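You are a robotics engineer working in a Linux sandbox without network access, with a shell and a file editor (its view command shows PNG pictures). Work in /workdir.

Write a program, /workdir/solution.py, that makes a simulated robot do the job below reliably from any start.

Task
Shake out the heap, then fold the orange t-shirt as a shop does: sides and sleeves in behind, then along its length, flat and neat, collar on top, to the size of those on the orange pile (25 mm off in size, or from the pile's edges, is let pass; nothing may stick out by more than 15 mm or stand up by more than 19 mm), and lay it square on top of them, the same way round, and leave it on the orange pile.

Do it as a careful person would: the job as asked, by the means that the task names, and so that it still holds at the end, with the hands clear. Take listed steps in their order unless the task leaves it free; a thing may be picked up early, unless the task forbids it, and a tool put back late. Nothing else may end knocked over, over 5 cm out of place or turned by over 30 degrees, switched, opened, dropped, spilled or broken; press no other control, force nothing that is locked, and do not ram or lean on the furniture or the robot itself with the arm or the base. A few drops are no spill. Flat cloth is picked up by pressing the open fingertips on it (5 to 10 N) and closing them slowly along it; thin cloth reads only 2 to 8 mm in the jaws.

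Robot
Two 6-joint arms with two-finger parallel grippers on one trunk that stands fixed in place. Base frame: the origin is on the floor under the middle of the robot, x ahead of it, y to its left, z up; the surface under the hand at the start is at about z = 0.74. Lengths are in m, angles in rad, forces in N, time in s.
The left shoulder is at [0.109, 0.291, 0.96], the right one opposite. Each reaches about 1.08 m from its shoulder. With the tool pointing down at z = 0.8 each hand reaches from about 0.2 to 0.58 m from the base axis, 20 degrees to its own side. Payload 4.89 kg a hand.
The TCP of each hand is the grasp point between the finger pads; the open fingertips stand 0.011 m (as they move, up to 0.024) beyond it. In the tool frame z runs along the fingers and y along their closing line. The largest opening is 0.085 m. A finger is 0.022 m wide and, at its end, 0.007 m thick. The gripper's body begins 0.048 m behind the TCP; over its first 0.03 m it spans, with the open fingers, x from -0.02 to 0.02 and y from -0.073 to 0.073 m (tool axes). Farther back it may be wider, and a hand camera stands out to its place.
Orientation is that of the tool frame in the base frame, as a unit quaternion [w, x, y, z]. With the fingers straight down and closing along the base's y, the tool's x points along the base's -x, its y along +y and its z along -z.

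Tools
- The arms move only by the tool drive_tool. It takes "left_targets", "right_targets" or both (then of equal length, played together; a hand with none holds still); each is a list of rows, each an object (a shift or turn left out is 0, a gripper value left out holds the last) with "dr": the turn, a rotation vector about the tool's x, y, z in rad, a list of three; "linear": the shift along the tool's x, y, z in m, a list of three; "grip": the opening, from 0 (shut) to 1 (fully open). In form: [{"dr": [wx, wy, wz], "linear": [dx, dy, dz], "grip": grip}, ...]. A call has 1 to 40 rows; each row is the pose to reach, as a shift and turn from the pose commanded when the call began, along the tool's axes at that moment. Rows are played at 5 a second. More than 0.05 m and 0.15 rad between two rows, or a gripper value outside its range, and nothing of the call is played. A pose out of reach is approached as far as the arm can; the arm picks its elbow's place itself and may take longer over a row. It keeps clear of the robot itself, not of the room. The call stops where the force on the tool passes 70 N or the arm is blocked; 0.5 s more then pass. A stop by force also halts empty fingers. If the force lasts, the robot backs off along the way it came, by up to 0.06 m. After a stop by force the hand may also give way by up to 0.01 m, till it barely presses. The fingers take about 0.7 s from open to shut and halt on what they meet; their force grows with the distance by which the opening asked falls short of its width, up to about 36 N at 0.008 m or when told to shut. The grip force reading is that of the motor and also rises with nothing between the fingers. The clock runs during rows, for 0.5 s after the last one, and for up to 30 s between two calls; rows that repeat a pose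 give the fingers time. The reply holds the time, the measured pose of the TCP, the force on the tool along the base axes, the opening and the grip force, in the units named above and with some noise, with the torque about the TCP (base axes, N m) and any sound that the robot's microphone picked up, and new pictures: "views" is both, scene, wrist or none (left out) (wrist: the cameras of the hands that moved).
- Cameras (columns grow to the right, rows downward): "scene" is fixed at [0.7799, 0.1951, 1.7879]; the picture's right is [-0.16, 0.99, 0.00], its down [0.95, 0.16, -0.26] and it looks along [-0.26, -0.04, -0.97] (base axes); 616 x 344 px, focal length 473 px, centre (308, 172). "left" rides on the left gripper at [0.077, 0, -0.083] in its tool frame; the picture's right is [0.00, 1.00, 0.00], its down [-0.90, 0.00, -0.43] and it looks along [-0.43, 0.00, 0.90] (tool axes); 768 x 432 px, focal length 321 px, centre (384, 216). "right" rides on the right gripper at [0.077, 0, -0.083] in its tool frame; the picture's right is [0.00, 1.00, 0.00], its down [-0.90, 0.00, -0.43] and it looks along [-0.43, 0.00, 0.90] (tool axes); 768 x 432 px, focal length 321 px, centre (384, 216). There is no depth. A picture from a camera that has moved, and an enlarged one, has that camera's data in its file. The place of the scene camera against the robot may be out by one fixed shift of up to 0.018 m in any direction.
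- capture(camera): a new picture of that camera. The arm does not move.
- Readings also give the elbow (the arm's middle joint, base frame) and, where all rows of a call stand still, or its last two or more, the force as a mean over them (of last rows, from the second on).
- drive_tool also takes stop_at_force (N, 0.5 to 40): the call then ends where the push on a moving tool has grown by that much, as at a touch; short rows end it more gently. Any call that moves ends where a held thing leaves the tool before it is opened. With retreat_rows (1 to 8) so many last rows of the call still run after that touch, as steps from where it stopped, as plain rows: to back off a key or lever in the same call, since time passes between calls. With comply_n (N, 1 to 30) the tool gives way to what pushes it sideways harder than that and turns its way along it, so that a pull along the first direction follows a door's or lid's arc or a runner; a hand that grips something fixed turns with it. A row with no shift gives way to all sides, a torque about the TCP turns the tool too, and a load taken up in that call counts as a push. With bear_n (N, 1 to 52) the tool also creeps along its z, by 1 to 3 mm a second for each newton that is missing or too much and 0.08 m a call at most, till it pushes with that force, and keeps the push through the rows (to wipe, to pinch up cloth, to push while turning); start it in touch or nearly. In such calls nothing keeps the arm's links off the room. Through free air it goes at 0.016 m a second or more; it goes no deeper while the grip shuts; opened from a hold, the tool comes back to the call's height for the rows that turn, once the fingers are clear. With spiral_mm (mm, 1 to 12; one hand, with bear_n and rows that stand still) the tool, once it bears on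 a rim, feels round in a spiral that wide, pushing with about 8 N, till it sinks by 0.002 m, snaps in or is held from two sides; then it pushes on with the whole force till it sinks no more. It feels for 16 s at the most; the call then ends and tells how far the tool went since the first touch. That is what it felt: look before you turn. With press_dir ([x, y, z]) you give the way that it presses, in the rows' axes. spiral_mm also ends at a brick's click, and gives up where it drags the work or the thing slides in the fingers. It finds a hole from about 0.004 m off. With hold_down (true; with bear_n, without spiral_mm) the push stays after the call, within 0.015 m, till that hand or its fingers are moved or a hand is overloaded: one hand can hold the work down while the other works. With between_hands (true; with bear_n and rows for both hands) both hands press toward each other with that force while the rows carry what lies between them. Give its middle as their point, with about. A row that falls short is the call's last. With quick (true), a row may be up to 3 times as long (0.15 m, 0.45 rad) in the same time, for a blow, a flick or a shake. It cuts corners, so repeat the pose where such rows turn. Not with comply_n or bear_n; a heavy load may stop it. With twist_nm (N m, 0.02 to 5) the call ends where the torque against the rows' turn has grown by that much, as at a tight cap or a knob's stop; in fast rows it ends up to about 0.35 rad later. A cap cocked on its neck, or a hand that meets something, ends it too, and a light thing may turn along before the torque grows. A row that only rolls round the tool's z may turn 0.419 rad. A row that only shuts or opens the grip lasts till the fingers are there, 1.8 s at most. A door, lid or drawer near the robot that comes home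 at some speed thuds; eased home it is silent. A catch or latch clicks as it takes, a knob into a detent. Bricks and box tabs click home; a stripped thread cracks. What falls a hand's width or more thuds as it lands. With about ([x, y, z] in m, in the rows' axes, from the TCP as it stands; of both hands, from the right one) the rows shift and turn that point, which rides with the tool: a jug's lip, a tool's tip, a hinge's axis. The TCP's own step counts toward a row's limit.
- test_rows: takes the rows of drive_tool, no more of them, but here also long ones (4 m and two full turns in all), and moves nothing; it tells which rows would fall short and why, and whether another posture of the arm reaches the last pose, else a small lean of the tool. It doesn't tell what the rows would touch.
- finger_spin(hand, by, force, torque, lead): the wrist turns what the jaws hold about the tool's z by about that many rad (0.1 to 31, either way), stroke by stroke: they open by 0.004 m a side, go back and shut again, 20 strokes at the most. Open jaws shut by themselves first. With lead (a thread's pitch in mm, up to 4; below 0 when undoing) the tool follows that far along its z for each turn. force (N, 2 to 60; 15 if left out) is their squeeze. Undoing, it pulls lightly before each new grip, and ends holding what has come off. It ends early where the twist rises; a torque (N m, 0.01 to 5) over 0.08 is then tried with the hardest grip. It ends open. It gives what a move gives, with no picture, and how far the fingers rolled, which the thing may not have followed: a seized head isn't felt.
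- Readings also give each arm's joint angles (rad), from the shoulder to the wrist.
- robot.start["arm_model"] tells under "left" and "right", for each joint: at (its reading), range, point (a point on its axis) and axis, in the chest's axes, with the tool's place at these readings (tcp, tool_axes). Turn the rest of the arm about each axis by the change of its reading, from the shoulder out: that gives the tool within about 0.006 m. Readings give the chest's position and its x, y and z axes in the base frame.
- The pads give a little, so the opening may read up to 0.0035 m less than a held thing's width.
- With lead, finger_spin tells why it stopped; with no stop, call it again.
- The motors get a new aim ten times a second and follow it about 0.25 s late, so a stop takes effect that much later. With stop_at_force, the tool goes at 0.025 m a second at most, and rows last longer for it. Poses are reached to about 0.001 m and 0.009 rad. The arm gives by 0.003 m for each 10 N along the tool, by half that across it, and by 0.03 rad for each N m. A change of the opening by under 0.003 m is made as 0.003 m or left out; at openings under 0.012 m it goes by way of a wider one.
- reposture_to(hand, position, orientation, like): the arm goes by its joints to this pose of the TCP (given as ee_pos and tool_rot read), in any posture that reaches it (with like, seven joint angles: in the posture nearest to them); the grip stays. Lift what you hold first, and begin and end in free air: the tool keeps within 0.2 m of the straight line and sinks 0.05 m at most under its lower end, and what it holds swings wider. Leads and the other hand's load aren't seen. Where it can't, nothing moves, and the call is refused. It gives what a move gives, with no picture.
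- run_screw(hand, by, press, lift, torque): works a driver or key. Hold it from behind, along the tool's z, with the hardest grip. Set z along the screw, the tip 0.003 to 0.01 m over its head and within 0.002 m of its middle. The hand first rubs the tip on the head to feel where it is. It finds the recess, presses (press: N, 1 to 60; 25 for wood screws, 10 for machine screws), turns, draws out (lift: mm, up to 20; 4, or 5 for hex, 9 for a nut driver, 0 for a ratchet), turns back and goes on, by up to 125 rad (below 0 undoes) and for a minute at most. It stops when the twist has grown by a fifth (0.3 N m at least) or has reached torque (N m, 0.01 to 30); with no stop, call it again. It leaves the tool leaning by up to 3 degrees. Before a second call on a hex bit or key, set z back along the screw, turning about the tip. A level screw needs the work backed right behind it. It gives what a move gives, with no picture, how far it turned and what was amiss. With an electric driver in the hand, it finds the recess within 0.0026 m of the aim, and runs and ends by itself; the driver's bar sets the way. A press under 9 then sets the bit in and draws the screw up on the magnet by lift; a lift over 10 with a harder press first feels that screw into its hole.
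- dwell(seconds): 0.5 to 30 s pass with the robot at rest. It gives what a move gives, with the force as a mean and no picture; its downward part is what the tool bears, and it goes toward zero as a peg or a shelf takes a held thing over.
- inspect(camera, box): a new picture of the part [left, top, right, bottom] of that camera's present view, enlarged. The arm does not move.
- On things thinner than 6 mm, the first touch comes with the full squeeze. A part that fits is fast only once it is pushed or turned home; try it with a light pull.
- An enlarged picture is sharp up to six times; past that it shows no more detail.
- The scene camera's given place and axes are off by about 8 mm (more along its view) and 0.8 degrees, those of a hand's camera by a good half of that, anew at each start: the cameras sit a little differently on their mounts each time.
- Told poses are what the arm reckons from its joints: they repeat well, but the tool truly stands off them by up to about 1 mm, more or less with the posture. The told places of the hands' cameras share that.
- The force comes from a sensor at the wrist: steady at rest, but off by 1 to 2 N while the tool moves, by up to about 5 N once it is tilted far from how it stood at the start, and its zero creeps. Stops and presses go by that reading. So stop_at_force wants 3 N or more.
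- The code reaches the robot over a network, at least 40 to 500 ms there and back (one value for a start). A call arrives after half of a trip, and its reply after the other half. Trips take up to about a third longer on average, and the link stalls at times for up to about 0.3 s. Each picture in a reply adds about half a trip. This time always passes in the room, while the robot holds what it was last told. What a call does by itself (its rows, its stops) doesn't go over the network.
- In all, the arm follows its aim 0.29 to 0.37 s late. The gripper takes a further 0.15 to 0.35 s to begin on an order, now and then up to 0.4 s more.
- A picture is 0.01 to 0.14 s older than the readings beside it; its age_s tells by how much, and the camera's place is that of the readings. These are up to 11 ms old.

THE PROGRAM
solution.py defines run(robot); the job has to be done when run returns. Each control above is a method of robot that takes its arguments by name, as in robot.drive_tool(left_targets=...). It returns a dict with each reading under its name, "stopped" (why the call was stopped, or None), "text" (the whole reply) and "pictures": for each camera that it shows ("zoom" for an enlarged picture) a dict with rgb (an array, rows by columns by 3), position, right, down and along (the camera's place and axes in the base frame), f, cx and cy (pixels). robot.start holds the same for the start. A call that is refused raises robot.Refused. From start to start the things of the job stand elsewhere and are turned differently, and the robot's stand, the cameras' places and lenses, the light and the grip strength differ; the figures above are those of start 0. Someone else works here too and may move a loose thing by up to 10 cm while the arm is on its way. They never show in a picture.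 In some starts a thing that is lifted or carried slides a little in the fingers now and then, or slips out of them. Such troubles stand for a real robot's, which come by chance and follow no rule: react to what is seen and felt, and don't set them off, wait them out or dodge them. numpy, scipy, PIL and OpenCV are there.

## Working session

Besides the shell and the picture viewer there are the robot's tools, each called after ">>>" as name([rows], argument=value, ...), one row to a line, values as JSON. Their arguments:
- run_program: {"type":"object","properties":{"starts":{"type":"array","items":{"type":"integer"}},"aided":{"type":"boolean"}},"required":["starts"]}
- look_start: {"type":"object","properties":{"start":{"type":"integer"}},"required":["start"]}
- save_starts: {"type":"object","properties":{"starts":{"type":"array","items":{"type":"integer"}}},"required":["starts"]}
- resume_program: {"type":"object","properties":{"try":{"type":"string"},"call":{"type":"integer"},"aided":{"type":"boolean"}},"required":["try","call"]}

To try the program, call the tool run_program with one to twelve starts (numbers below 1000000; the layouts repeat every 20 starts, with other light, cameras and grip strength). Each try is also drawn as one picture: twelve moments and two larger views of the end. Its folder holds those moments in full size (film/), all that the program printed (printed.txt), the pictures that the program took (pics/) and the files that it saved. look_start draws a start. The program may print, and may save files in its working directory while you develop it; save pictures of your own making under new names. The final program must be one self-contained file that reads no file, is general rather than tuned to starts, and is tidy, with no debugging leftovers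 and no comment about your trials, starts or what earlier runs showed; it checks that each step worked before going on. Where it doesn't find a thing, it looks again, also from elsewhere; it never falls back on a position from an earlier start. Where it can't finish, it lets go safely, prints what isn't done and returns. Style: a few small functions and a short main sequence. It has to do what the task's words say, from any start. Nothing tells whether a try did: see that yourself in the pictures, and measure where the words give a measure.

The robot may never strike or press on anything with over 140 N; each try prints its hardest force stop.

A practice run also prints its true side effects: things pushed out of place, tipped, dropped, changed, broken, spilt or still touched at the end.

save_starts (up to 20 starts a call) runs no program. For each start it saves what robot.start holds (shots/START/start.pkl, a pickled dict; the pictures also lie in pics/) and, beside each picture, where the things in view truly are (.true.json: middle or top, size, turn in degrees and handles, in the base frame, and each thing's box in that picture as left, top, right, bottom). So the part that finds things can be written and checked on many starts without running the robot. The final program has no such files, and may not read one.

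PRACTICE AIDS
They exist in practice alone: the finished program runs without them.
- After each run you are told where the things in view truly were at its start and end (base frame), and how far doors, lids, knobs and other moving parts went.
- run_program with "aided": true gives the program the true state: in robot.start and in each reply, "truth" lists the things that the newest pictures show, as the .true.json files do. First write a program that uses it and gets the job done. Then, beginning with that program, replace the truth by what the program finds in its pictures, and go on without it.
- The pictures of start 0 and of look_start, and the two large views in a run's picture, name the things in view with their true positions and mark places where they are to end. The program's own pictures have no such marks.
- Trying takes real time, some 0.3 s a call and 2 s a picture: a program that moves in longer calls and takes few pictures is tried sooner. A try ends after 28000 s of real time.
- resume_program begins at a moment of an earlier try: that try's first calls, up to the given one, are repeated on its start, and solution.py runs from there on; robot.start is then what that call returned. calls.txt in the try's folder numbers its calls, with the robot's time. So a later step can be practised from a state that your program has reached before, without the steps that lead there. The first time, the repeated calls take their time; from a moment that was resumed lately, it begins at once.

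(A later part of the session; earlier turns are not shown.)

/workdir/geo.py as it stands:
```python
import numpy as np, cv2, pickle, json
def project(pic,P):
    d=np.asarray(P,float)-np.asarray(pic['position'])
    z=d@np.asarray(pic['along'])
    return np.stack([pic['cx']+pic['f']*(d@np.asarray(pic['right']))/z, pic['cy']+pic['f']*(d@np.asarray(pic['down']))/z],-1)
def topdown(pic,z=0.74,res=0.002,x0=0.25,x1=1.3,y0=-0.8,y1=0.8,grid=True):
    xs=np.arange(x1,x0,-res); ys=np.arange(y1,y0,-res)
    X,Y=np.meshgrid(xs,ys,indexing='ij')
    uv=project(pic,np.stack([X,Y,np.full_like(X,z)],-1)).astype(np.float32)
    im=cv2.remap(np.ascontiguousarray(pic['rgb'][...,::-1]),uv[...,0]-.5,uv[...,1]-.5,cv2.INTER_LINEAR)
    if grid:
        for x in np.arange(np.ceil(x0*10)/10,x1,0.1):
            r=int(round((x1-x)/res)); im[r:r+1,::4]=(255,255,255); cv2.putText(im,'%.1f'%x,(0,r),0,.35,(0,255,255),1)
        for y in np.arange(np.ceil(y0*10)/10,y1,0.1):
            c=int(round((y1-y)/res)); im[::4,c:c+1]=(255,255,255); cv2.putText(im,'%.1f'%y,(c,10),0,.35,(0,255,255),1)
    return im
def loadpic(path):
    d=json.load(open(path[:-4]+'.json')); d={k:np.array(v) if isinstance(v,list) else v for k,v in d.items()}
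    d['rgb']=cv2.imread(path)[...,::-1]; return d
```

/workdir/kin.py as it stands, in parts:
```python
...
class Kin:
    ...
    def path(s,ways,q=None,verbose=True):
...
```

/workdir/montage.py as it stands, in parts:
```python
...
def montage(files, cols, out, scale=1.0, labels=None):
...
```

View /workdir/v/a.png

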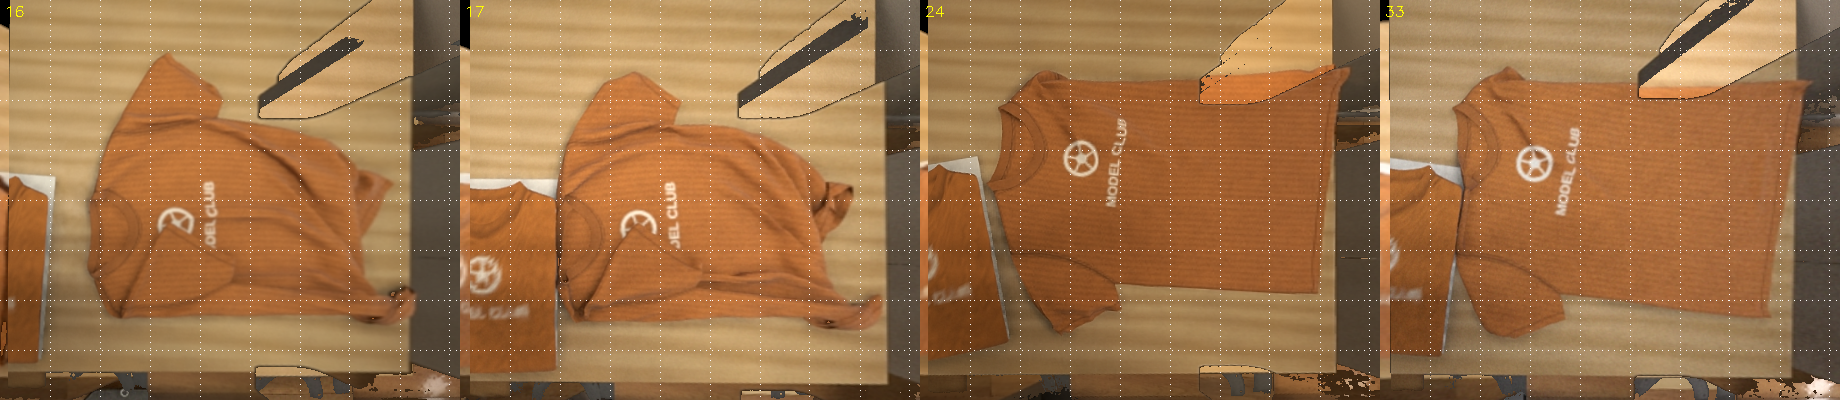

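View /workdir/v/b.png

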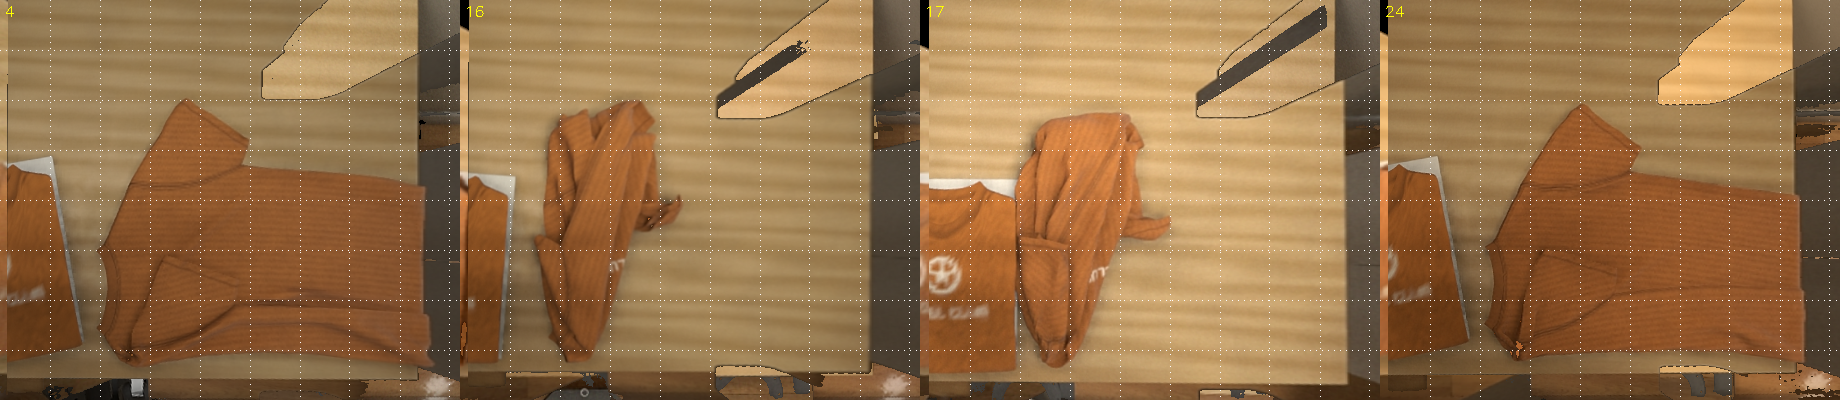

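```bash
cd /workdir; cat runs/006_start24/pics/033_left.json; echo; cat > st.py <<'E'
import sys,glob,os
from geo import *; from montage import *
def sets(r): return sorted({os.path.basename(f)[:3] for f in glob.glob(r+'/pics/*.png')})
def runs(pre): return sorted(glob.glob(f'runs/{pre}_start*'),key=lambda r:int(r.split('start')[1]))
if __name__=='__main__':
    pre,k=sys.argv[1],int(sys.argv[2]); cams=sys.argv[3].split(','); out=sys.argv[4] if len(sys.argv)>4 else 'v/a.png'
    raw=len(sys.argv)>5
    ims=[];lab=[]
    for r in runs(pre):
        S=sets(r)
        if k>=len(S): continue
        num=S[k]; im=None
        for c in cams:
            f=f'{r}/pics/{num}_{c}.png'
            if not os.path.exists(f): continue
            if raw: im=cv2.resize(cv2.imread(f),(460,260),interpolation=cv2.INTER_AREA); break
            p=loadpic(f); t=topdown(p,x0=.3,x1=1.1,y0=-.62,y1=.3,res=.002,grid=False)
            if im is None: im=t
            else:
                bad=im.max(2)<30; im[bad]=t[bad]
        if im is None: continue
        if not raw:
            for x in np.arange(.4,1.1,.1): im[int((1.1-x)/.002),::6]=255
            for y in np.arange(-.6,.3,.1): im[::6,int((.3-y)/.002)]=255
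        ims.append(im); lab.append(r.split('start')[1]+' '+num)
    montage(ims,4,out,labels=lab)
E
python -c "
from st import *
for r in runs('006'): print(r,len(sets(r)))
print(list(enumerate(sets('runs/006_start24'))))"
python st.py 006 14 left v/a.png;  python st.py 006 18 left v/b.png; python st.py 006 21 left v/c.png
```

```text
{"position": [0.6193, 0.1965, 1.3325], "right": [1.0, -0.0016, 0.0051], "down": [-0.0037, -0.9031, 0.4293], "along": [0.004, -0.4293, -0.9031], "f": 320.8, "cx": 384.0, "cy": 216.0, "age_s": 0.028}
runs/006_start4 27
runs/006_start7 12
runs/006_start11 30
runs/006_start13 27
runs/006_start15 30
runs/006_start16 27
runs/006_start17 27
runs/006_start24 30
runs/006_start27 27
runs/006_start31 30
runs/006_start33 27
runs/006_start44 30
[(0, '000'), (1, '004'), (2, '005'), (3, '007'), (4, '012'), (5, '013'), (6, '015'), (7, '017'), (8, '021'), (9, '023'), (10, '026'), (11, '028'), (12, '031'), (13, '033'), (14, '037'), (15, '038'), (16, '040'), (17, '042'), (18, '045'), (19, '047'), (20, '049'), (21, '052'), (22, '053'), (23, '054'), (24, '056'), (25, '059'), (26, '060'), (27, '061'), (28, '062'), (29, '064')]
```

View /workdir/v/a.png

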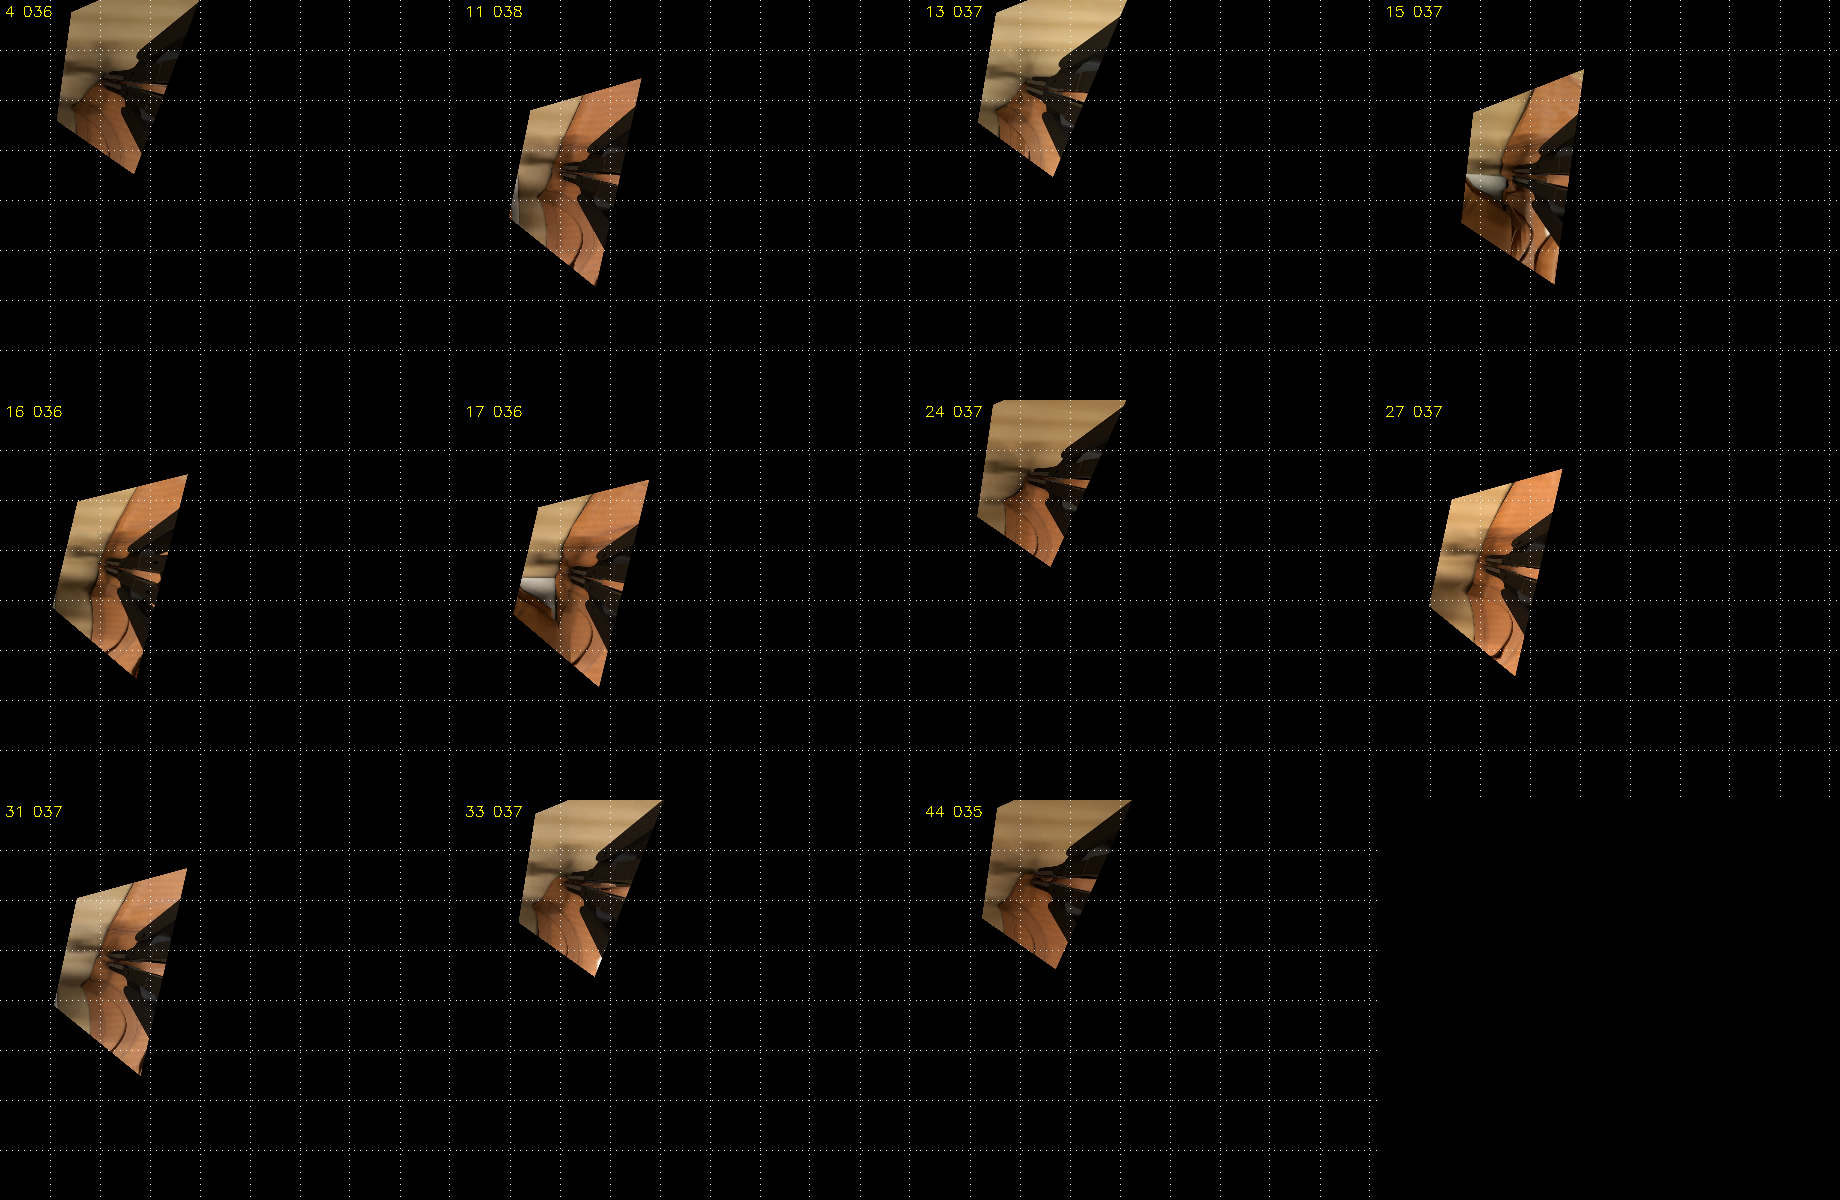

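```bash
cd /workdir; python st.py 006 13 left v/a.png;  python st.py 006 17 left v/b.png; python st.py 006 20 left v/c.png;  python st.py 006 11 scene v/d.png raw
```

```text
(no output)
```

View /workdir/v/a.png

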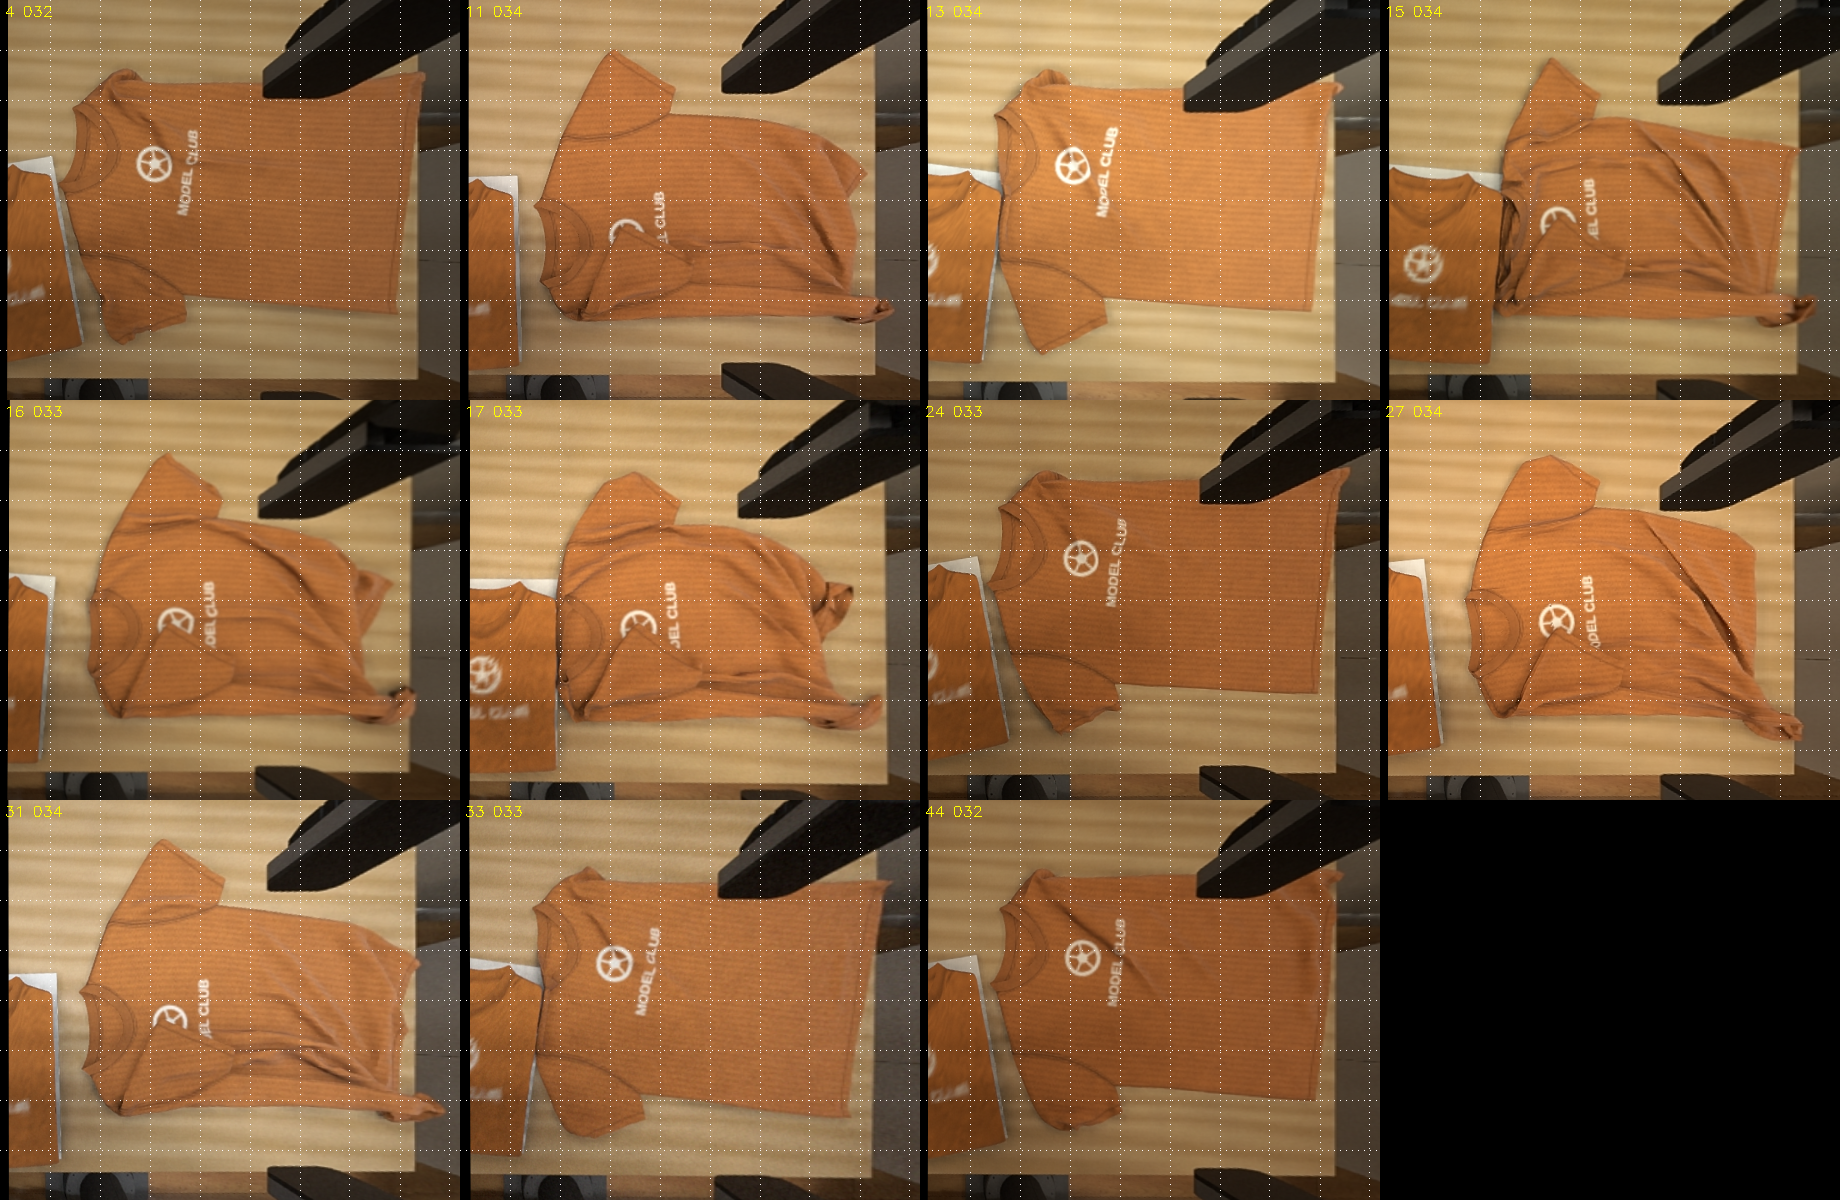

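View /workdir/v/b.png

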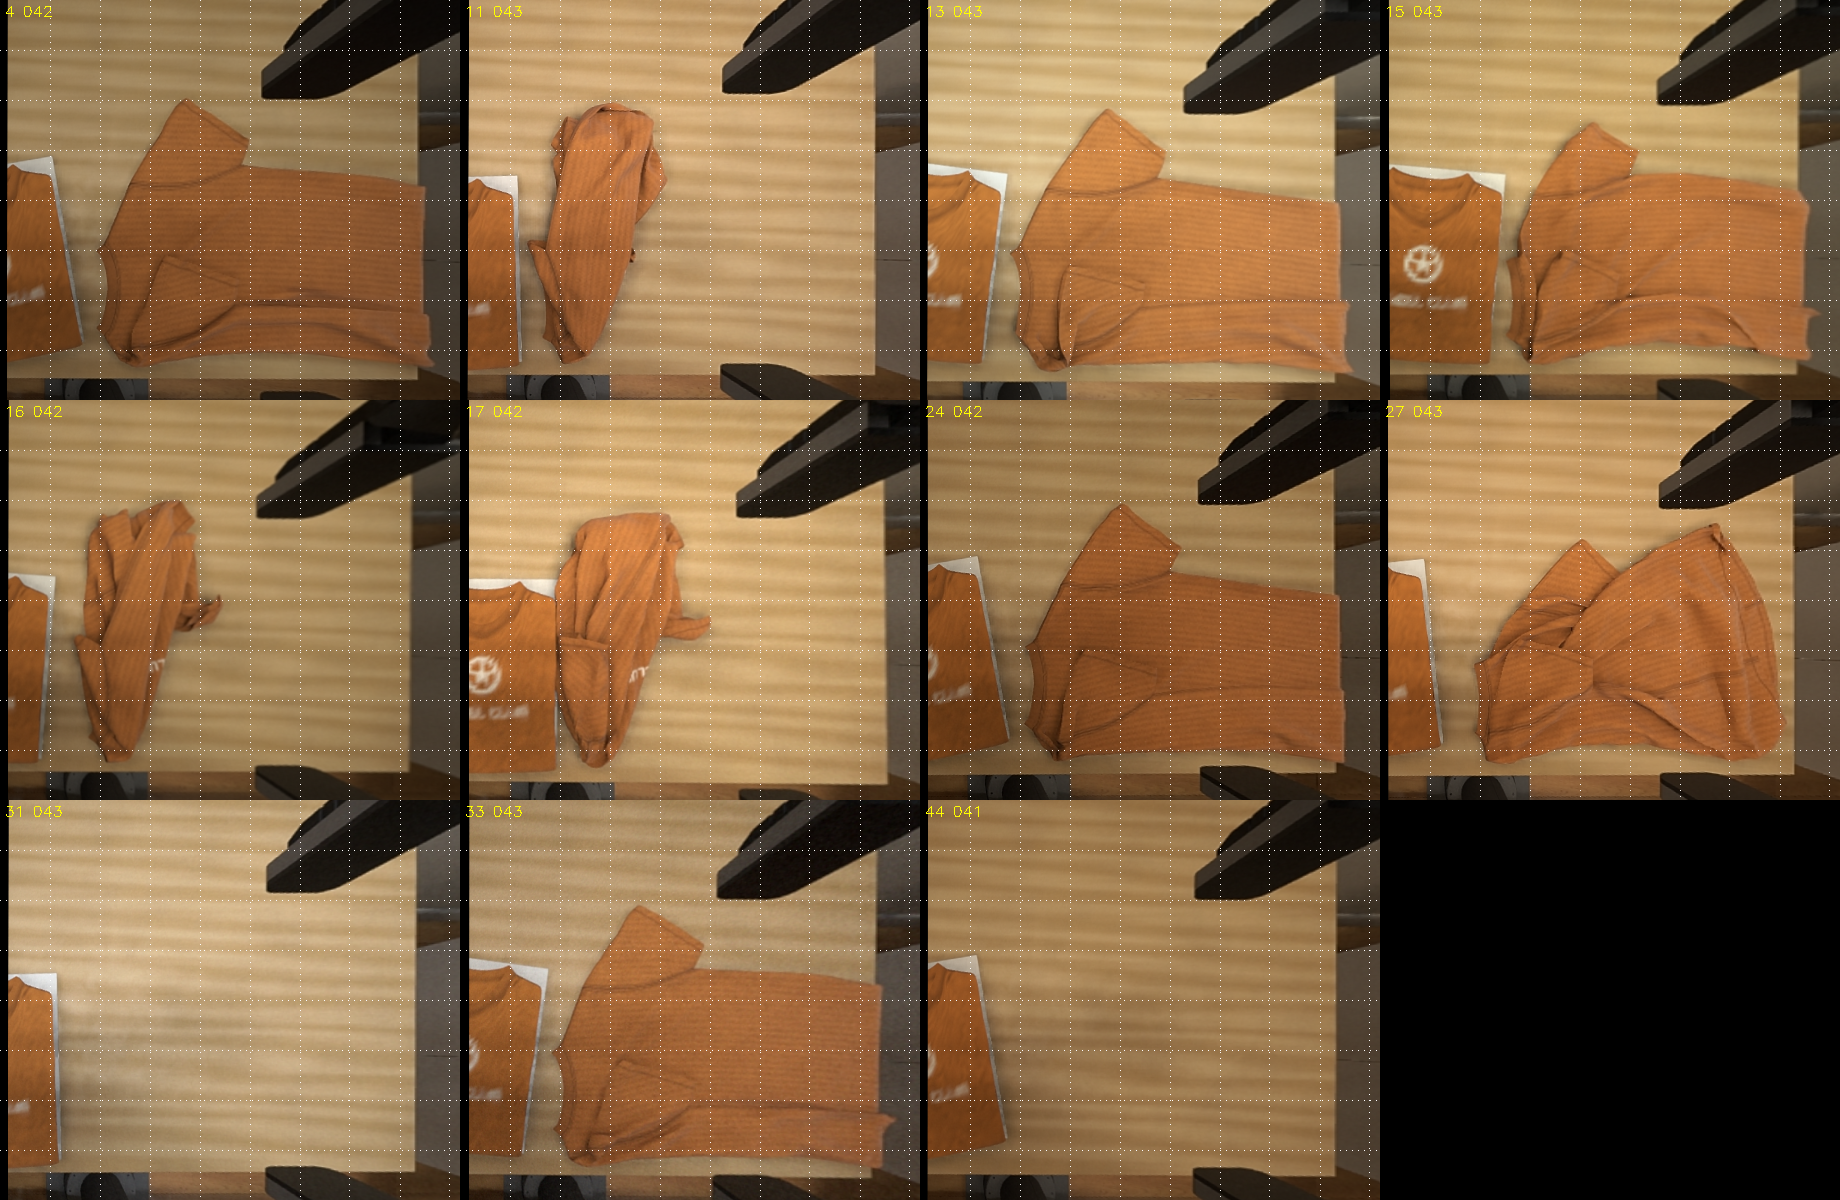

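```bash
cd /workdir; for s in 44 31 16; do echo == $s; awk '/fit \[0, 1, 4\]/{f=1} f' runs/006_start$s/log.txt | head -18 | cut -c1-170; done; echo; echo foldB; for s in 4 13 24 33 15; do awk '/fold B/{f=1} f' runs/006_start$s/log.txt | head -13 | cut -c1-170; done
```

```text
== 44
fit [0, 1, 4] [0.017 0.021 0.005] face up
[1678s real, t=98.2] over stopped=None
     left [0.9368, 0.0736, 0.7745] F [0.2, -0.5, -0.5] gap 0.0355 0.1
     right [0.8486, -0.4929, 0.7741] F [-0.4, 0.3, 0.4] gap 0.036 0.1
      own [[0.499, -0.482, 0.746], [0.945, -0.521, 0.743], [0.863, -0.08, 0.741], [0.444, 0.031, 0.742]] neck [0.799, 0.134, 0.742] top 0.766 open 0.82
[1807s real, t=107.3] pinched stopped=None
     left [0.9383, 0.0733, 0.7674] F [-1.4, 0.0, 6.8] gap 0.0071 2.9
     right [0.8489, -0.4933, 0.7662] F [0.1, 1.0, 7.7] gap 0.0048 5.8
      own [[0.509, -0.493, 0.746], [0.933, -0.525, 0.742], [0.863, -0.08, 0.741], [0.445, 0.034, 0.741]] neck [0.806, 0.135, 0.742] top 0.767 open 0.81
[1841s real, t=109.4] hanging stopped=stopped in row 4 (left hand): the held thing left the tool; the commanded pose is now the measured one
     left [0.9146, 0.069, 0.9822] F [0.1, -0.9, -0.9] gap 0.0 17.9
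     right [0.8356, -0.4978, 0.9827] F [-1.2, 0.4, -0.4] gap 0.0044 5.2
      own [[0.623, -0.555, 0.722], [0.832, -0.537, 0.854], [0.868, -0.126, 0.741], [0.458, -0.027, 0.743]] neck [0.817, 0.085, 0.742] top 0.975 open 0.67
[1954s real, t=117.1] laid stopped=None
     left [0.3854, 0.0508, 0.7717] F [0.2, 0.2, -0.1] gap 0.0 18.1
     right [0.3874, -0.527, 0.7715] F [1.3, 0.3, 4.2] gap 0.0044 5.9
      own [[0.455, -0.529, 0.43], [0.399, -0.564, 0.68], [0.868, -0.522, 0.741], [0.51, -0.535, 0.725]] neck [0.803, -0.324, 0.742] top 0.784 open 0.25
[2039s real, t=122.1] looked stopped=None
== 31
fit [0, 1, 4] [0.11  0.121 0.012] face up
[1855s real, t=106.5] over stopped=None
     left [0.7745, 0.0798, 0.7749] F [-0.6, -0.1, 0.2] gap 0.0352 0.0
     right [0.6519, -0.5002, 0.774] F [0.6, 0.7, -0.1] gap 0.0356 0.0
      own [[0.495, -0.541, 0.761], [0.75, -0.507, 0.742], [0.993, -0.004, 0.742], [0.634, -0.003, 0.747]] neck [0.631, 0.121, 0.742] top 0.776 open 0.74
[1957s real, t=115.4] pinched stopped=None
     left [0.7751, 0.0795, 0.7668] F [0.0, 0.4, 7.2] gap 0.0068 3.5
     right [0.6521, -0.5007, 0.7653] F [-1.2, 0.0, 6.7] gap 0.0024 35.1
      own [[0.498, -0.542, 0.761], [0.742, -0.508, 0.742], [0.984, 0.003, 0.742], [0.643, -0.006, 0.747]] neck [0.645, 0.119, 0.742] top 0.776 open 0.72
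[1987s real, t=117.5] hanging stopped=stopped in row 4 (left hand): the held thing left the tool; the commanded pose is now the measured one
     left [0.769, 0.0796, 0.9739] F [-0.3, 0.1, -0.2] gap 0.0 19.7
     right [0.6593, -0.5026, 0.974] F [0.2, 0.4, -1.1] gap 0.0024 34.7
      own [[0.497, -0.55, 0.746], [0.676, -0.481, 0.81], [0.981, -0.055, 0.743], [0.642, -0.011, 0.749]] neck [0.648, 0.115, 0.742] top 0.966 open 0.66
[2114s real, t=126.2] laid stopped=None
     left [0.385, 0.076, 0.7729] F [-0.5, 0.5, 0.3] gap 0.0 19.4
     right [0.3852, -0.5219, 0.7718] F [0.8, 0.4, -0.2] gap 0.0024 34.8
      own [[0.593, -0.576, 0.569], [0.516, -0.55, 0.736], [0.957, -0.453, 0.744], [0.738, -0.429, 0.757]] neck [0.695, -0.294, 0.742] top 0.793 open 0.36
[2192s real, t=131.2] looked stopped=None
== 16
fit [0, 1, 4] [0.137 0.147 0.02 ] face up
[1764s real, t=95.4] over stopped=None
     left [0.7666, 0.0824, 0.7738] F [0.1, 0.2, 0.0] gap 0.0353 0.0
     right [0.6314, -0.4741, 0.7735] F [-0.2, -0.3, 0.5] gap 0.0361 0.1
      own [[0.529, -0.508, 0.745], [0.73, -0.48, 0.742], [0.978, -0.009, 0.741], [0.633, -0.018, 0.75]] neck [0.622, 0.121, 0.746] top 0.777 open 0.66
[1836s real, t=100.2] pinched stopped=None
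     left [0.7675, 0.0817, 0.7661] F [-0.4, 0.0, 7.3] gap 0.0034 34.6
     right [0.631, -0.4737, 0.764] F [-0.9, -0.5, 5.4] gap 0.0 27.1
      own [[0.529, -0.508, 0.745], [0.73, -0.48, 0.742], [0.971, -0.003, 0.741], [0.64, -0.023, 0.75]] neck [0.639, 0.115, 0.743] top 0.776 open 0.65
[1892s real, t=102.8] hanging stopped=None
     left [0.7007, 0.075, 1.2867] F [-0.1, 0.0, -1.7] gap 0.0034 34.8
     right [0.7004, -0.5005, 1.2869] F [-0.7, -0.2, -0.4] gap 0.0 26.7
      own [[0.661, -0.206, 0.745], [0.846, -0.063, 0.742], [0.719, 0.096, 1.048], [0.656, 0.074, 0.785]] neck [0.684, 0.122, 1.15] top 1.277 open 0.16
[2027s real, t=109.8] laid stopped=None
     left [0.3831, 0.0734, 0.7753] F [0.6, 0.1, 1.2] gap 0.003 33.9
     right [0.3859, -0.5016, 0.7712] F [0.2, -0.4, 0.4] gap 0.0 26.9
      own [[0.706, -0.113, 0.783], [0.855, -0.086, 0.741], [0.579, 0.143, 0.748], [0.838, 0.093, 0.749]] neck [0.492, 0.113, 0.742] top 0.813 open 0.26
[2069s real, t=114.9] looked stopped=None

foldB
fold B 0.37239999999999995 [ 0.884 -0.051] [ 0.708 -0.529]
[2081s real, t=116.1] over stopped=None
     left [0.8563, -0.0634, 0.7726] F [0.6, 0.2, -0.3] gap 0.036 0.1
     right [0.6865, -0.5092, 0.7743] F [0.4, -0.4, 0.9] gap 0.0356 0.1
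      own [[0.707, -0.529, 0.69], [0.468, -0.55, 0.713], [0.57, -0.016, 0.749], [0.884, -0.051, 0.742]] neck [0.525, 0.081, 0.742] top 0.772 open 0.7
[2142s real, t=119.5] pinched stopped=None
     left [0.8399, -0.0642, 0.7662] F [1.1, -0.6, 7.4] gap 0.0 17.1
     right [0.6697, -0.5091, 0.7672] F [2.2, 0.5, 6.7] gap 0.0032 20.5
      own [[0.667, -0.55, 0.7], [0.468, -0.55, 0.713], [0.572, -0.017, 0.749], [0.859, -0.047, 0.747]] neck [0.527, 0.081, 0.742] top 0.772 open 0.69
[2195s real, t=123.3] folded B stopped=None
     left [0.4821, -0.0647, 0.7757] F [0.7, 0.1, 0.4] gap 0.0 16.9
     right [0.6526, -0.5098, 0.7752] F [0.8, -0.3, 0.3] gap 0.0032 21.0
      own [[0.642, -0.549, 0.706], [0.468, -0.55, 0.713], [0.572, -0.018, 0.749], [0.869, -0.062, 0.745]] neck [0.528, 0.08, 0.742] top 0.772 open 0.68
fold B 0.3719 [ 0.871 -0.056] [ 0.687 -0.535]
[2012s real, t=126.9] over stopped=None
     left [0.8437, -0.0677, 0.7742] F [0.1, 0.4, 0.3] gap 0.0357 0.0
     right [0.6658, -0.515, 0.7737] F [-0.1, 0.0, 0.1] gap 0.0361 0.0
      own [[0.687, -0.535, 0.694], [0.513, -0.545, 0.741], [0.557, 0.015, 0.747], [0.871, -0.056, 0.742]] neck [0.526, 0.095, 0.742] top 0.787 open 0.69
[2063s real, t=130.5] pinched stopped=None
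     left [0.8263, -0.0687, 0.7662] F [-0.1, -0.7, 7.4] gap 0.0021 25.9
     right [0.648, -0.5151, 0.7671] F [0.6, -0.8, 7.2] gap 0.0044 6.6
      own [[0.674, -0.536, 0.707], [0.513, -0.545, 0.742], [0.558, 0.014, 0.747], [0.841, -0.059, 0.742]] neck [0.527, 0.094, 0.742] top 0.787 open 0.67
[2125s real, t=133.8] folded B stopped=None
     left [0.4954, -0.0698, 0.7761] F [0.1, 0.1, 0.1] gap 0.0021 25.7
     right [0.6738, -0.5145, 0.7751] F [-0.4, 0.5, -0.5] gap 0.0039 5.9
      own [[0.68, -0.554, 0.708], [0.535, -0.541, 0.742], [0.557, 0.013, 0.748], [0.506, -0.069, 0.75]] neck [0.528, 0.094, 0.742] top 0.787 open 0.52
fold B 0.37274999999999997 [ 0.873 -0.075] [ 0.689 -0.541]
[1869s real, t=115.3] over stopped=None
     left [0.8452, -0.0866, 0.7758] F [0.1, -0.3, -0.6] gap 0.0356 0.0
     right [0.6683, -0.5188, 0.7738] F [-0.9, 0.5, 0.6] gap 0.036 0.1
      own [[0.689, -0.541, 0.674], [0.512, -0.562, 0.722], [0.581, -0.007, 0.751], [0.873, -0.075, 0.745]] neck [0.529, 0.079, 0.742] top 0.775 open 0.67
[1904s real, t=118.2] pinched stopped=None
     left [0.8296, -0.0879, 0.7667] F [1.5, -0.2, 7.2] gap 0.0 0.0
     right [0.6503, -0.5195, 0.7667] F [0.2, 1.4, 7.2] gap 0.0044 5.0
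      own [[0.667, -0.56, 0.69], [0.512, -0.562, 0.721], [0.583, -0.009, 0.751], [0.857, -0.081, 0.757]] neck [0.532, 0.077, 0.742] top 0.775 open 0.67
[1949s real, t=121.5] folded B stopped=None
     left [0.4929, -0.0875, 0.7735] F [0.0, -0.6, 0.3] gap 0.0 0.1
     right [0.6725, -0.5188, 0.7753] F [-0.7, 0.4, -0.2] gap 0.004 4.1
      own [[0.69, -0.565, 0.699], [0.534, -0.56, 0.719], [0.583, -0.009, 0.751], [0.868, -0.079, 0.75]] neck [0.532, 0.077, 0.742] top 0.775 open 0.67
fold B 0.37324999999999997 [ 0.868 -0.036] [ 0.709 -0.535]
[2155s real, t=132.6] over stopped=None
     left [0.8408, -0.0479, 0.774] F [0.6, -1.2, -0.3] gap 0.0359 0.0
     right [0.6887, -0.5142, 0.7741] F [-0.7, 0.6, 0.6] gap 0.0359 0.1
      own [[0.71, -0.535, 0.702], [0.475, -0.556, 0.738], [0.562, -0.009, 0.752], [0.868, -0.036, 0.745]] neck [0.519, 0.088, 0.742] top 0.769 open 0.72
[2199s real, t=135.8] pinched stopped=None
     left [0.8238, -0.0478, 0.7665] F [2.1, -1.3, 6.0] gap 0.0023 35.4
     right [0.6714, -0.5144, 0.7672] F [1.9, 0.5, 7.8] gap 0.004 9.1
      own [[0.675, -0.556, 0.712], [0.475, -0.556, 0.738], [0.562, -0.01, 0.752], [0.835, -0.037, 0.741]] neck [0.52, 0.088, 0.742] top 0.769 open 0.7
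[2266s real, t=139.5] folded B stopped=None
     left [0.4995, -0.0474, 0.7762] F [2.1, -2.0, 2.6] gap 0.0023 36.0
     right [0.6524, -0.5147, 0.7746] F [0.0, 0.3, 0.4] gap 0.0036 7.7
      own [[0.663, -0.556, 0.715], [0.475, -0.556, 0.738], [0.562, -0.01, 0.75], [0.514, -0.044, 0.748]] neck [0.52, 0.088, 0.742] top 0.77 open 0.52
fold B 0.3742 [ 0.806 -0.099] [ 0.66  -0.527]
[2127s real, t=133.0] over stopped=None
     left [0.7794, -0.111, 0.7731] F [0.4, 0.1, 0.5] gap 0.0352 0.0
     right [0.6401, -0.5072, 0.7732] F [0.5, -0.2, 0.8] gap 0.0361 0.0
      own [[0.66, -0.527, 0.689], [0.474, -0.563, 0.734], [0.578, -0.037, 0.75], [0.808, -0.101, 0.741]] neck [0.508, 0.041, 0.742] top 0.782 open 0.61
[2167s real, t=136.1] pinched stopped=None
     left [0.7622, -0.1109, 0.7674] F [2.0, -0.2, 6.4] gap 0.0033 31.9
     right [0.6229, -0.5074, 0.7668] F [3.1, -0.1, 8.2] gap 0.0035 9.1
      own [[0.641, -0.532, 0.688], [0.477, -0.562, 0.735], [0.579, -0.037, 0.749], [0.78, -0.101, 0.741]] neck [0.508, 0.041, 0.742] top 0.782 open 0.58
[2218s real, t=139.2] folded B stopped=None
     left [0.5634, -0.1106, 0.776] F [1.2, -0.9, 2.0] gap 0.0033 32.4
     right [0.702, -0.5073, 0.7738] F [-0.9, 0.6, -0.1] gap 0.0035 8.2
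      own [[0.737, -0.537, 0.701], [0.564, -0.564, 0.71], [0.576, -0.041, 0.75], [0.61, -0.089, 0.77]] neck [0.502, 0.033, 0.742] top 0.792 open 0.44
```

View /workdir/v/d.png

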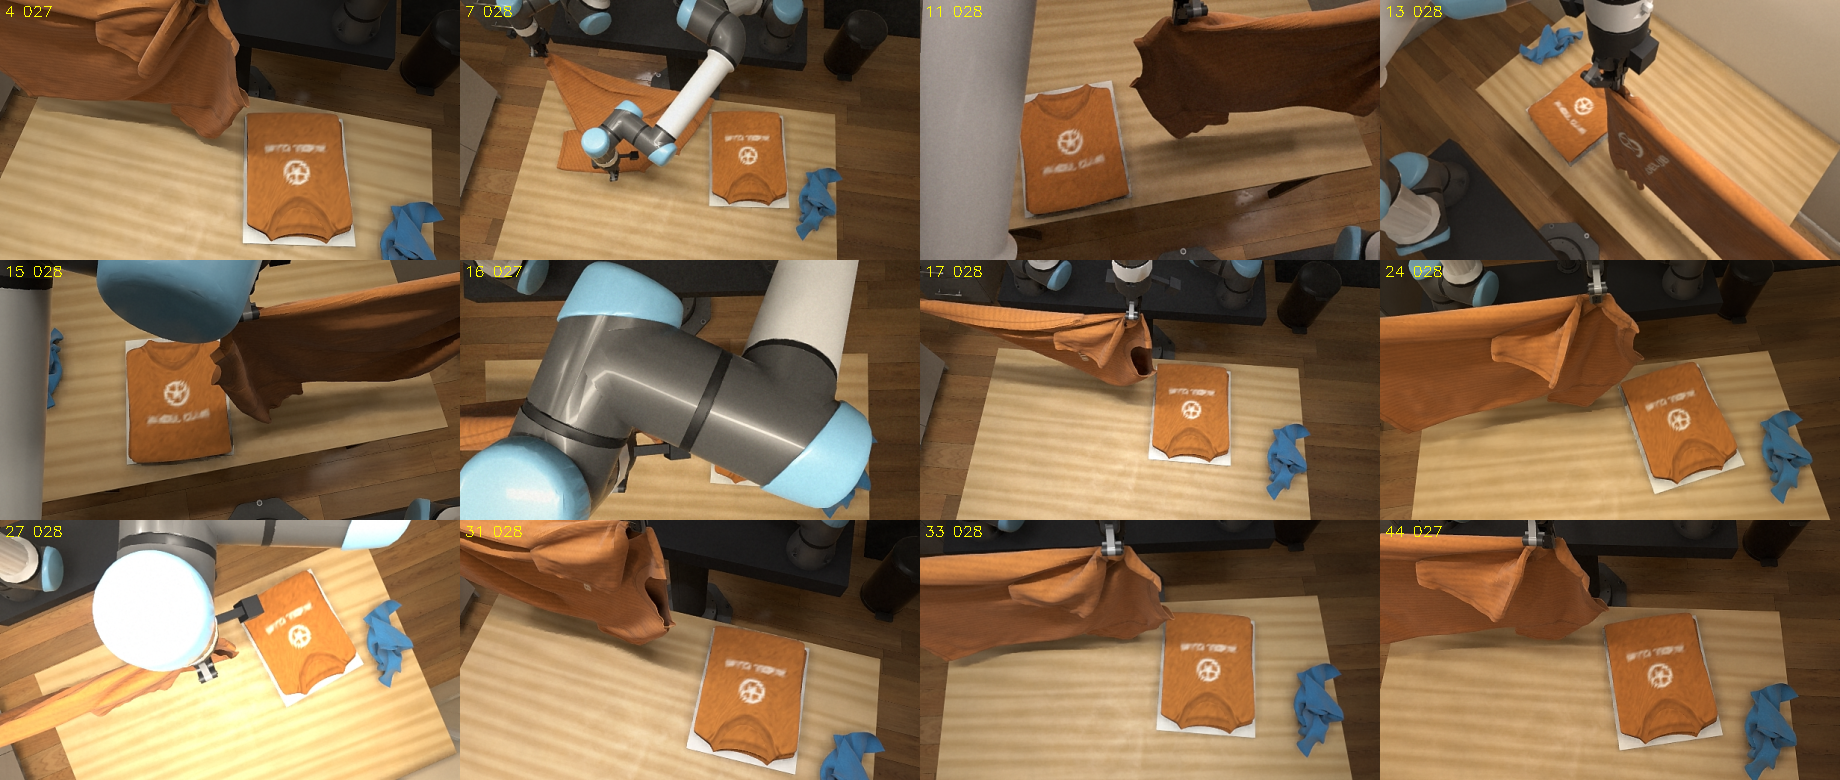

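```bash
cd /workdir; python - <<'E'
from st import *
ims=[];lab=[]
for s in (13,33,4):
    r=f'runs/006_start{s}'; S=sets(r)
    for k,c in ((20,'left'),(21,'left'),(22,'scene'),(22,'left'),(23,'scene'),(24,'scene'),(25,'scene'),(26,'left')):
        ims.append(cv2.resize(cv2.imread(f'{r}/pics/{S[k]}_{c}.png'),(480,270),interpolation=cv2.INTER_AREA)); lab.append(f'{s} {k} {c}')
montage(ims,4,'v/a.png',labels=lab)
E
grep -h -A2 "pinched" runs/006_start*/log.txt | grep -o "gap.*" | awk '$2<0.03' | sort -k2 -n | awk '{printf "%s/%s ", $2*1000,$3}'; echo; grep -l "left the tool" runs/00*/log.txt; grep -h "stopped=[^N]" runs/006*/log.txt | cut -c1-220
```

```text
0/0.0 0/12.5 0/17.1 0/18.0 0/18.6 0/24.5 0/25.3 0/25.7 0/26.0 0/27.1 0/27.7 0/32.1 1.5/34.3 2.1/25.9 2.1/35.3 2.1/35.7 2.1/37.7 2.2/32.0 2.3/25.7 2.3/26.0 2.3/27.9 2.3/35.4 2.4/11.2 2.4/35.1 2.5/18.9 2.5/19.3 2.5/7.6 2.8/25.6 2.9/3.9 2.9/32.1 2.9/32.4 3/14.6 3.2/10.1 3.2/16.8 3.2/20.5 3.2/25.8 3.2/26.1 3.2/27.4 3.2/27.6 3.2/29.7 3.2/34.9 3.2/8.0 3.3/31.4 3.3/31.9 3.4/34.6 3.4/34.6 3.4/34.7 3.5/32.0 3.5/9.1 3.6/10.8 3.6/23.6 3.6/27.9 3.6/29.7 3.6/34.5 3.6/35.0 3.6/39.0 3.6/39.7 3.6/5.2 3.7/27.4 3.7/32.3 3.9/7.1 4/17.4 4/35.7 4/9.1 4.1/21.4 4.1/23.7 4.3/20.7 4.4/13.9 4.4/24.3 4.4/29.3 4.4/29.3 4.4/34.2 4.4/34.4 4.4/5.0 4.4/6.6 4.6/33.4 4.6/35.2 4.7/20.3 4.8/29.8 4.8/30.3 4.8/5.8 5.2/3.5 5.2/31.9 5.3/16.9 5.3/21.4 5.3/3.7 5.3/5.4 5.5/2.7 5.7/14.2 5.7/14.5 5.7/5.4 5.9/4.4 5.9/4.7 5.9/6.2 6/6.2 6.1/21.7 6.1/3.4 6.1/3.5 6.1/3.5 6.1/4.0 6.1/9.3 6.3/17.9 6.3/7.7 6.3/8.3 6.4/4.3 6.5/2.5 6.5/29.5 6.7/19.3 6.7/2.2 6.8/12.8 6.8/15.7 6.8/20.3 6.8/20.4 6.8/3.5 6.8/3.6 6.8/4.0 6.8/6.9 6.8/9.5 6.9/3.7 7/15.2 7/15.9 7/3.3 7.1/10.3 7.1/2.9 7.2/12.6 7.2/4.6 7.2/8.5 7.3/16.6 7.3/8.3 7.6/11.1 7.6/12.7 7.6/4.7 7.6/4.9 7.6/7.4 7.7/15.8 7.7/8.4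 7.9/31.8 8.1/2.4 8.1/4.5 8.3/3.4 
runs/006_start27/log.txt
runs/006_start31/log.txt
runs/006_start44/log.txt
runs/006_start7/log.txt
[2241s real, t=136.9] folded B stopped=stopped in row 3 (left hand): the force on the tool passed its limit at 80 N (the readings are from after the stop); the commanded pose is now the measured one
[2204s real, t=123.3] folded B stopped=stopped in row 3 (left hand): the force on the tool passed its limit at 104 N (the readings are from after the stop); the commanded pose is now the measured one
[1809s real, t=108.4] folded B stopped=stopped in row 4 (left hand): the force on the tool passed its limit at 94 N (the readings are from after the stop); the commanded pose is now the measured one
[2468s real, t=159.6] over pile stopped=stopped in row 10 (left hand): the held thing left the tool; the commanded pose is now the measured one
[1987s real, t=117.5] hanging stopped=stopped in row 4 (left hand): the held thing left the tool; the commanded pose is now the measured one
[1841s real, t=109.4] hanging stopped=stopped in row 4 (left hand): the held thing left the tool; the commanded pose is now the measured one
[1309s real, t=74.6] hanging stopped=stopped in row 3 (left hand): the held thing left the tool; the commanded pose is now the measured one
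```

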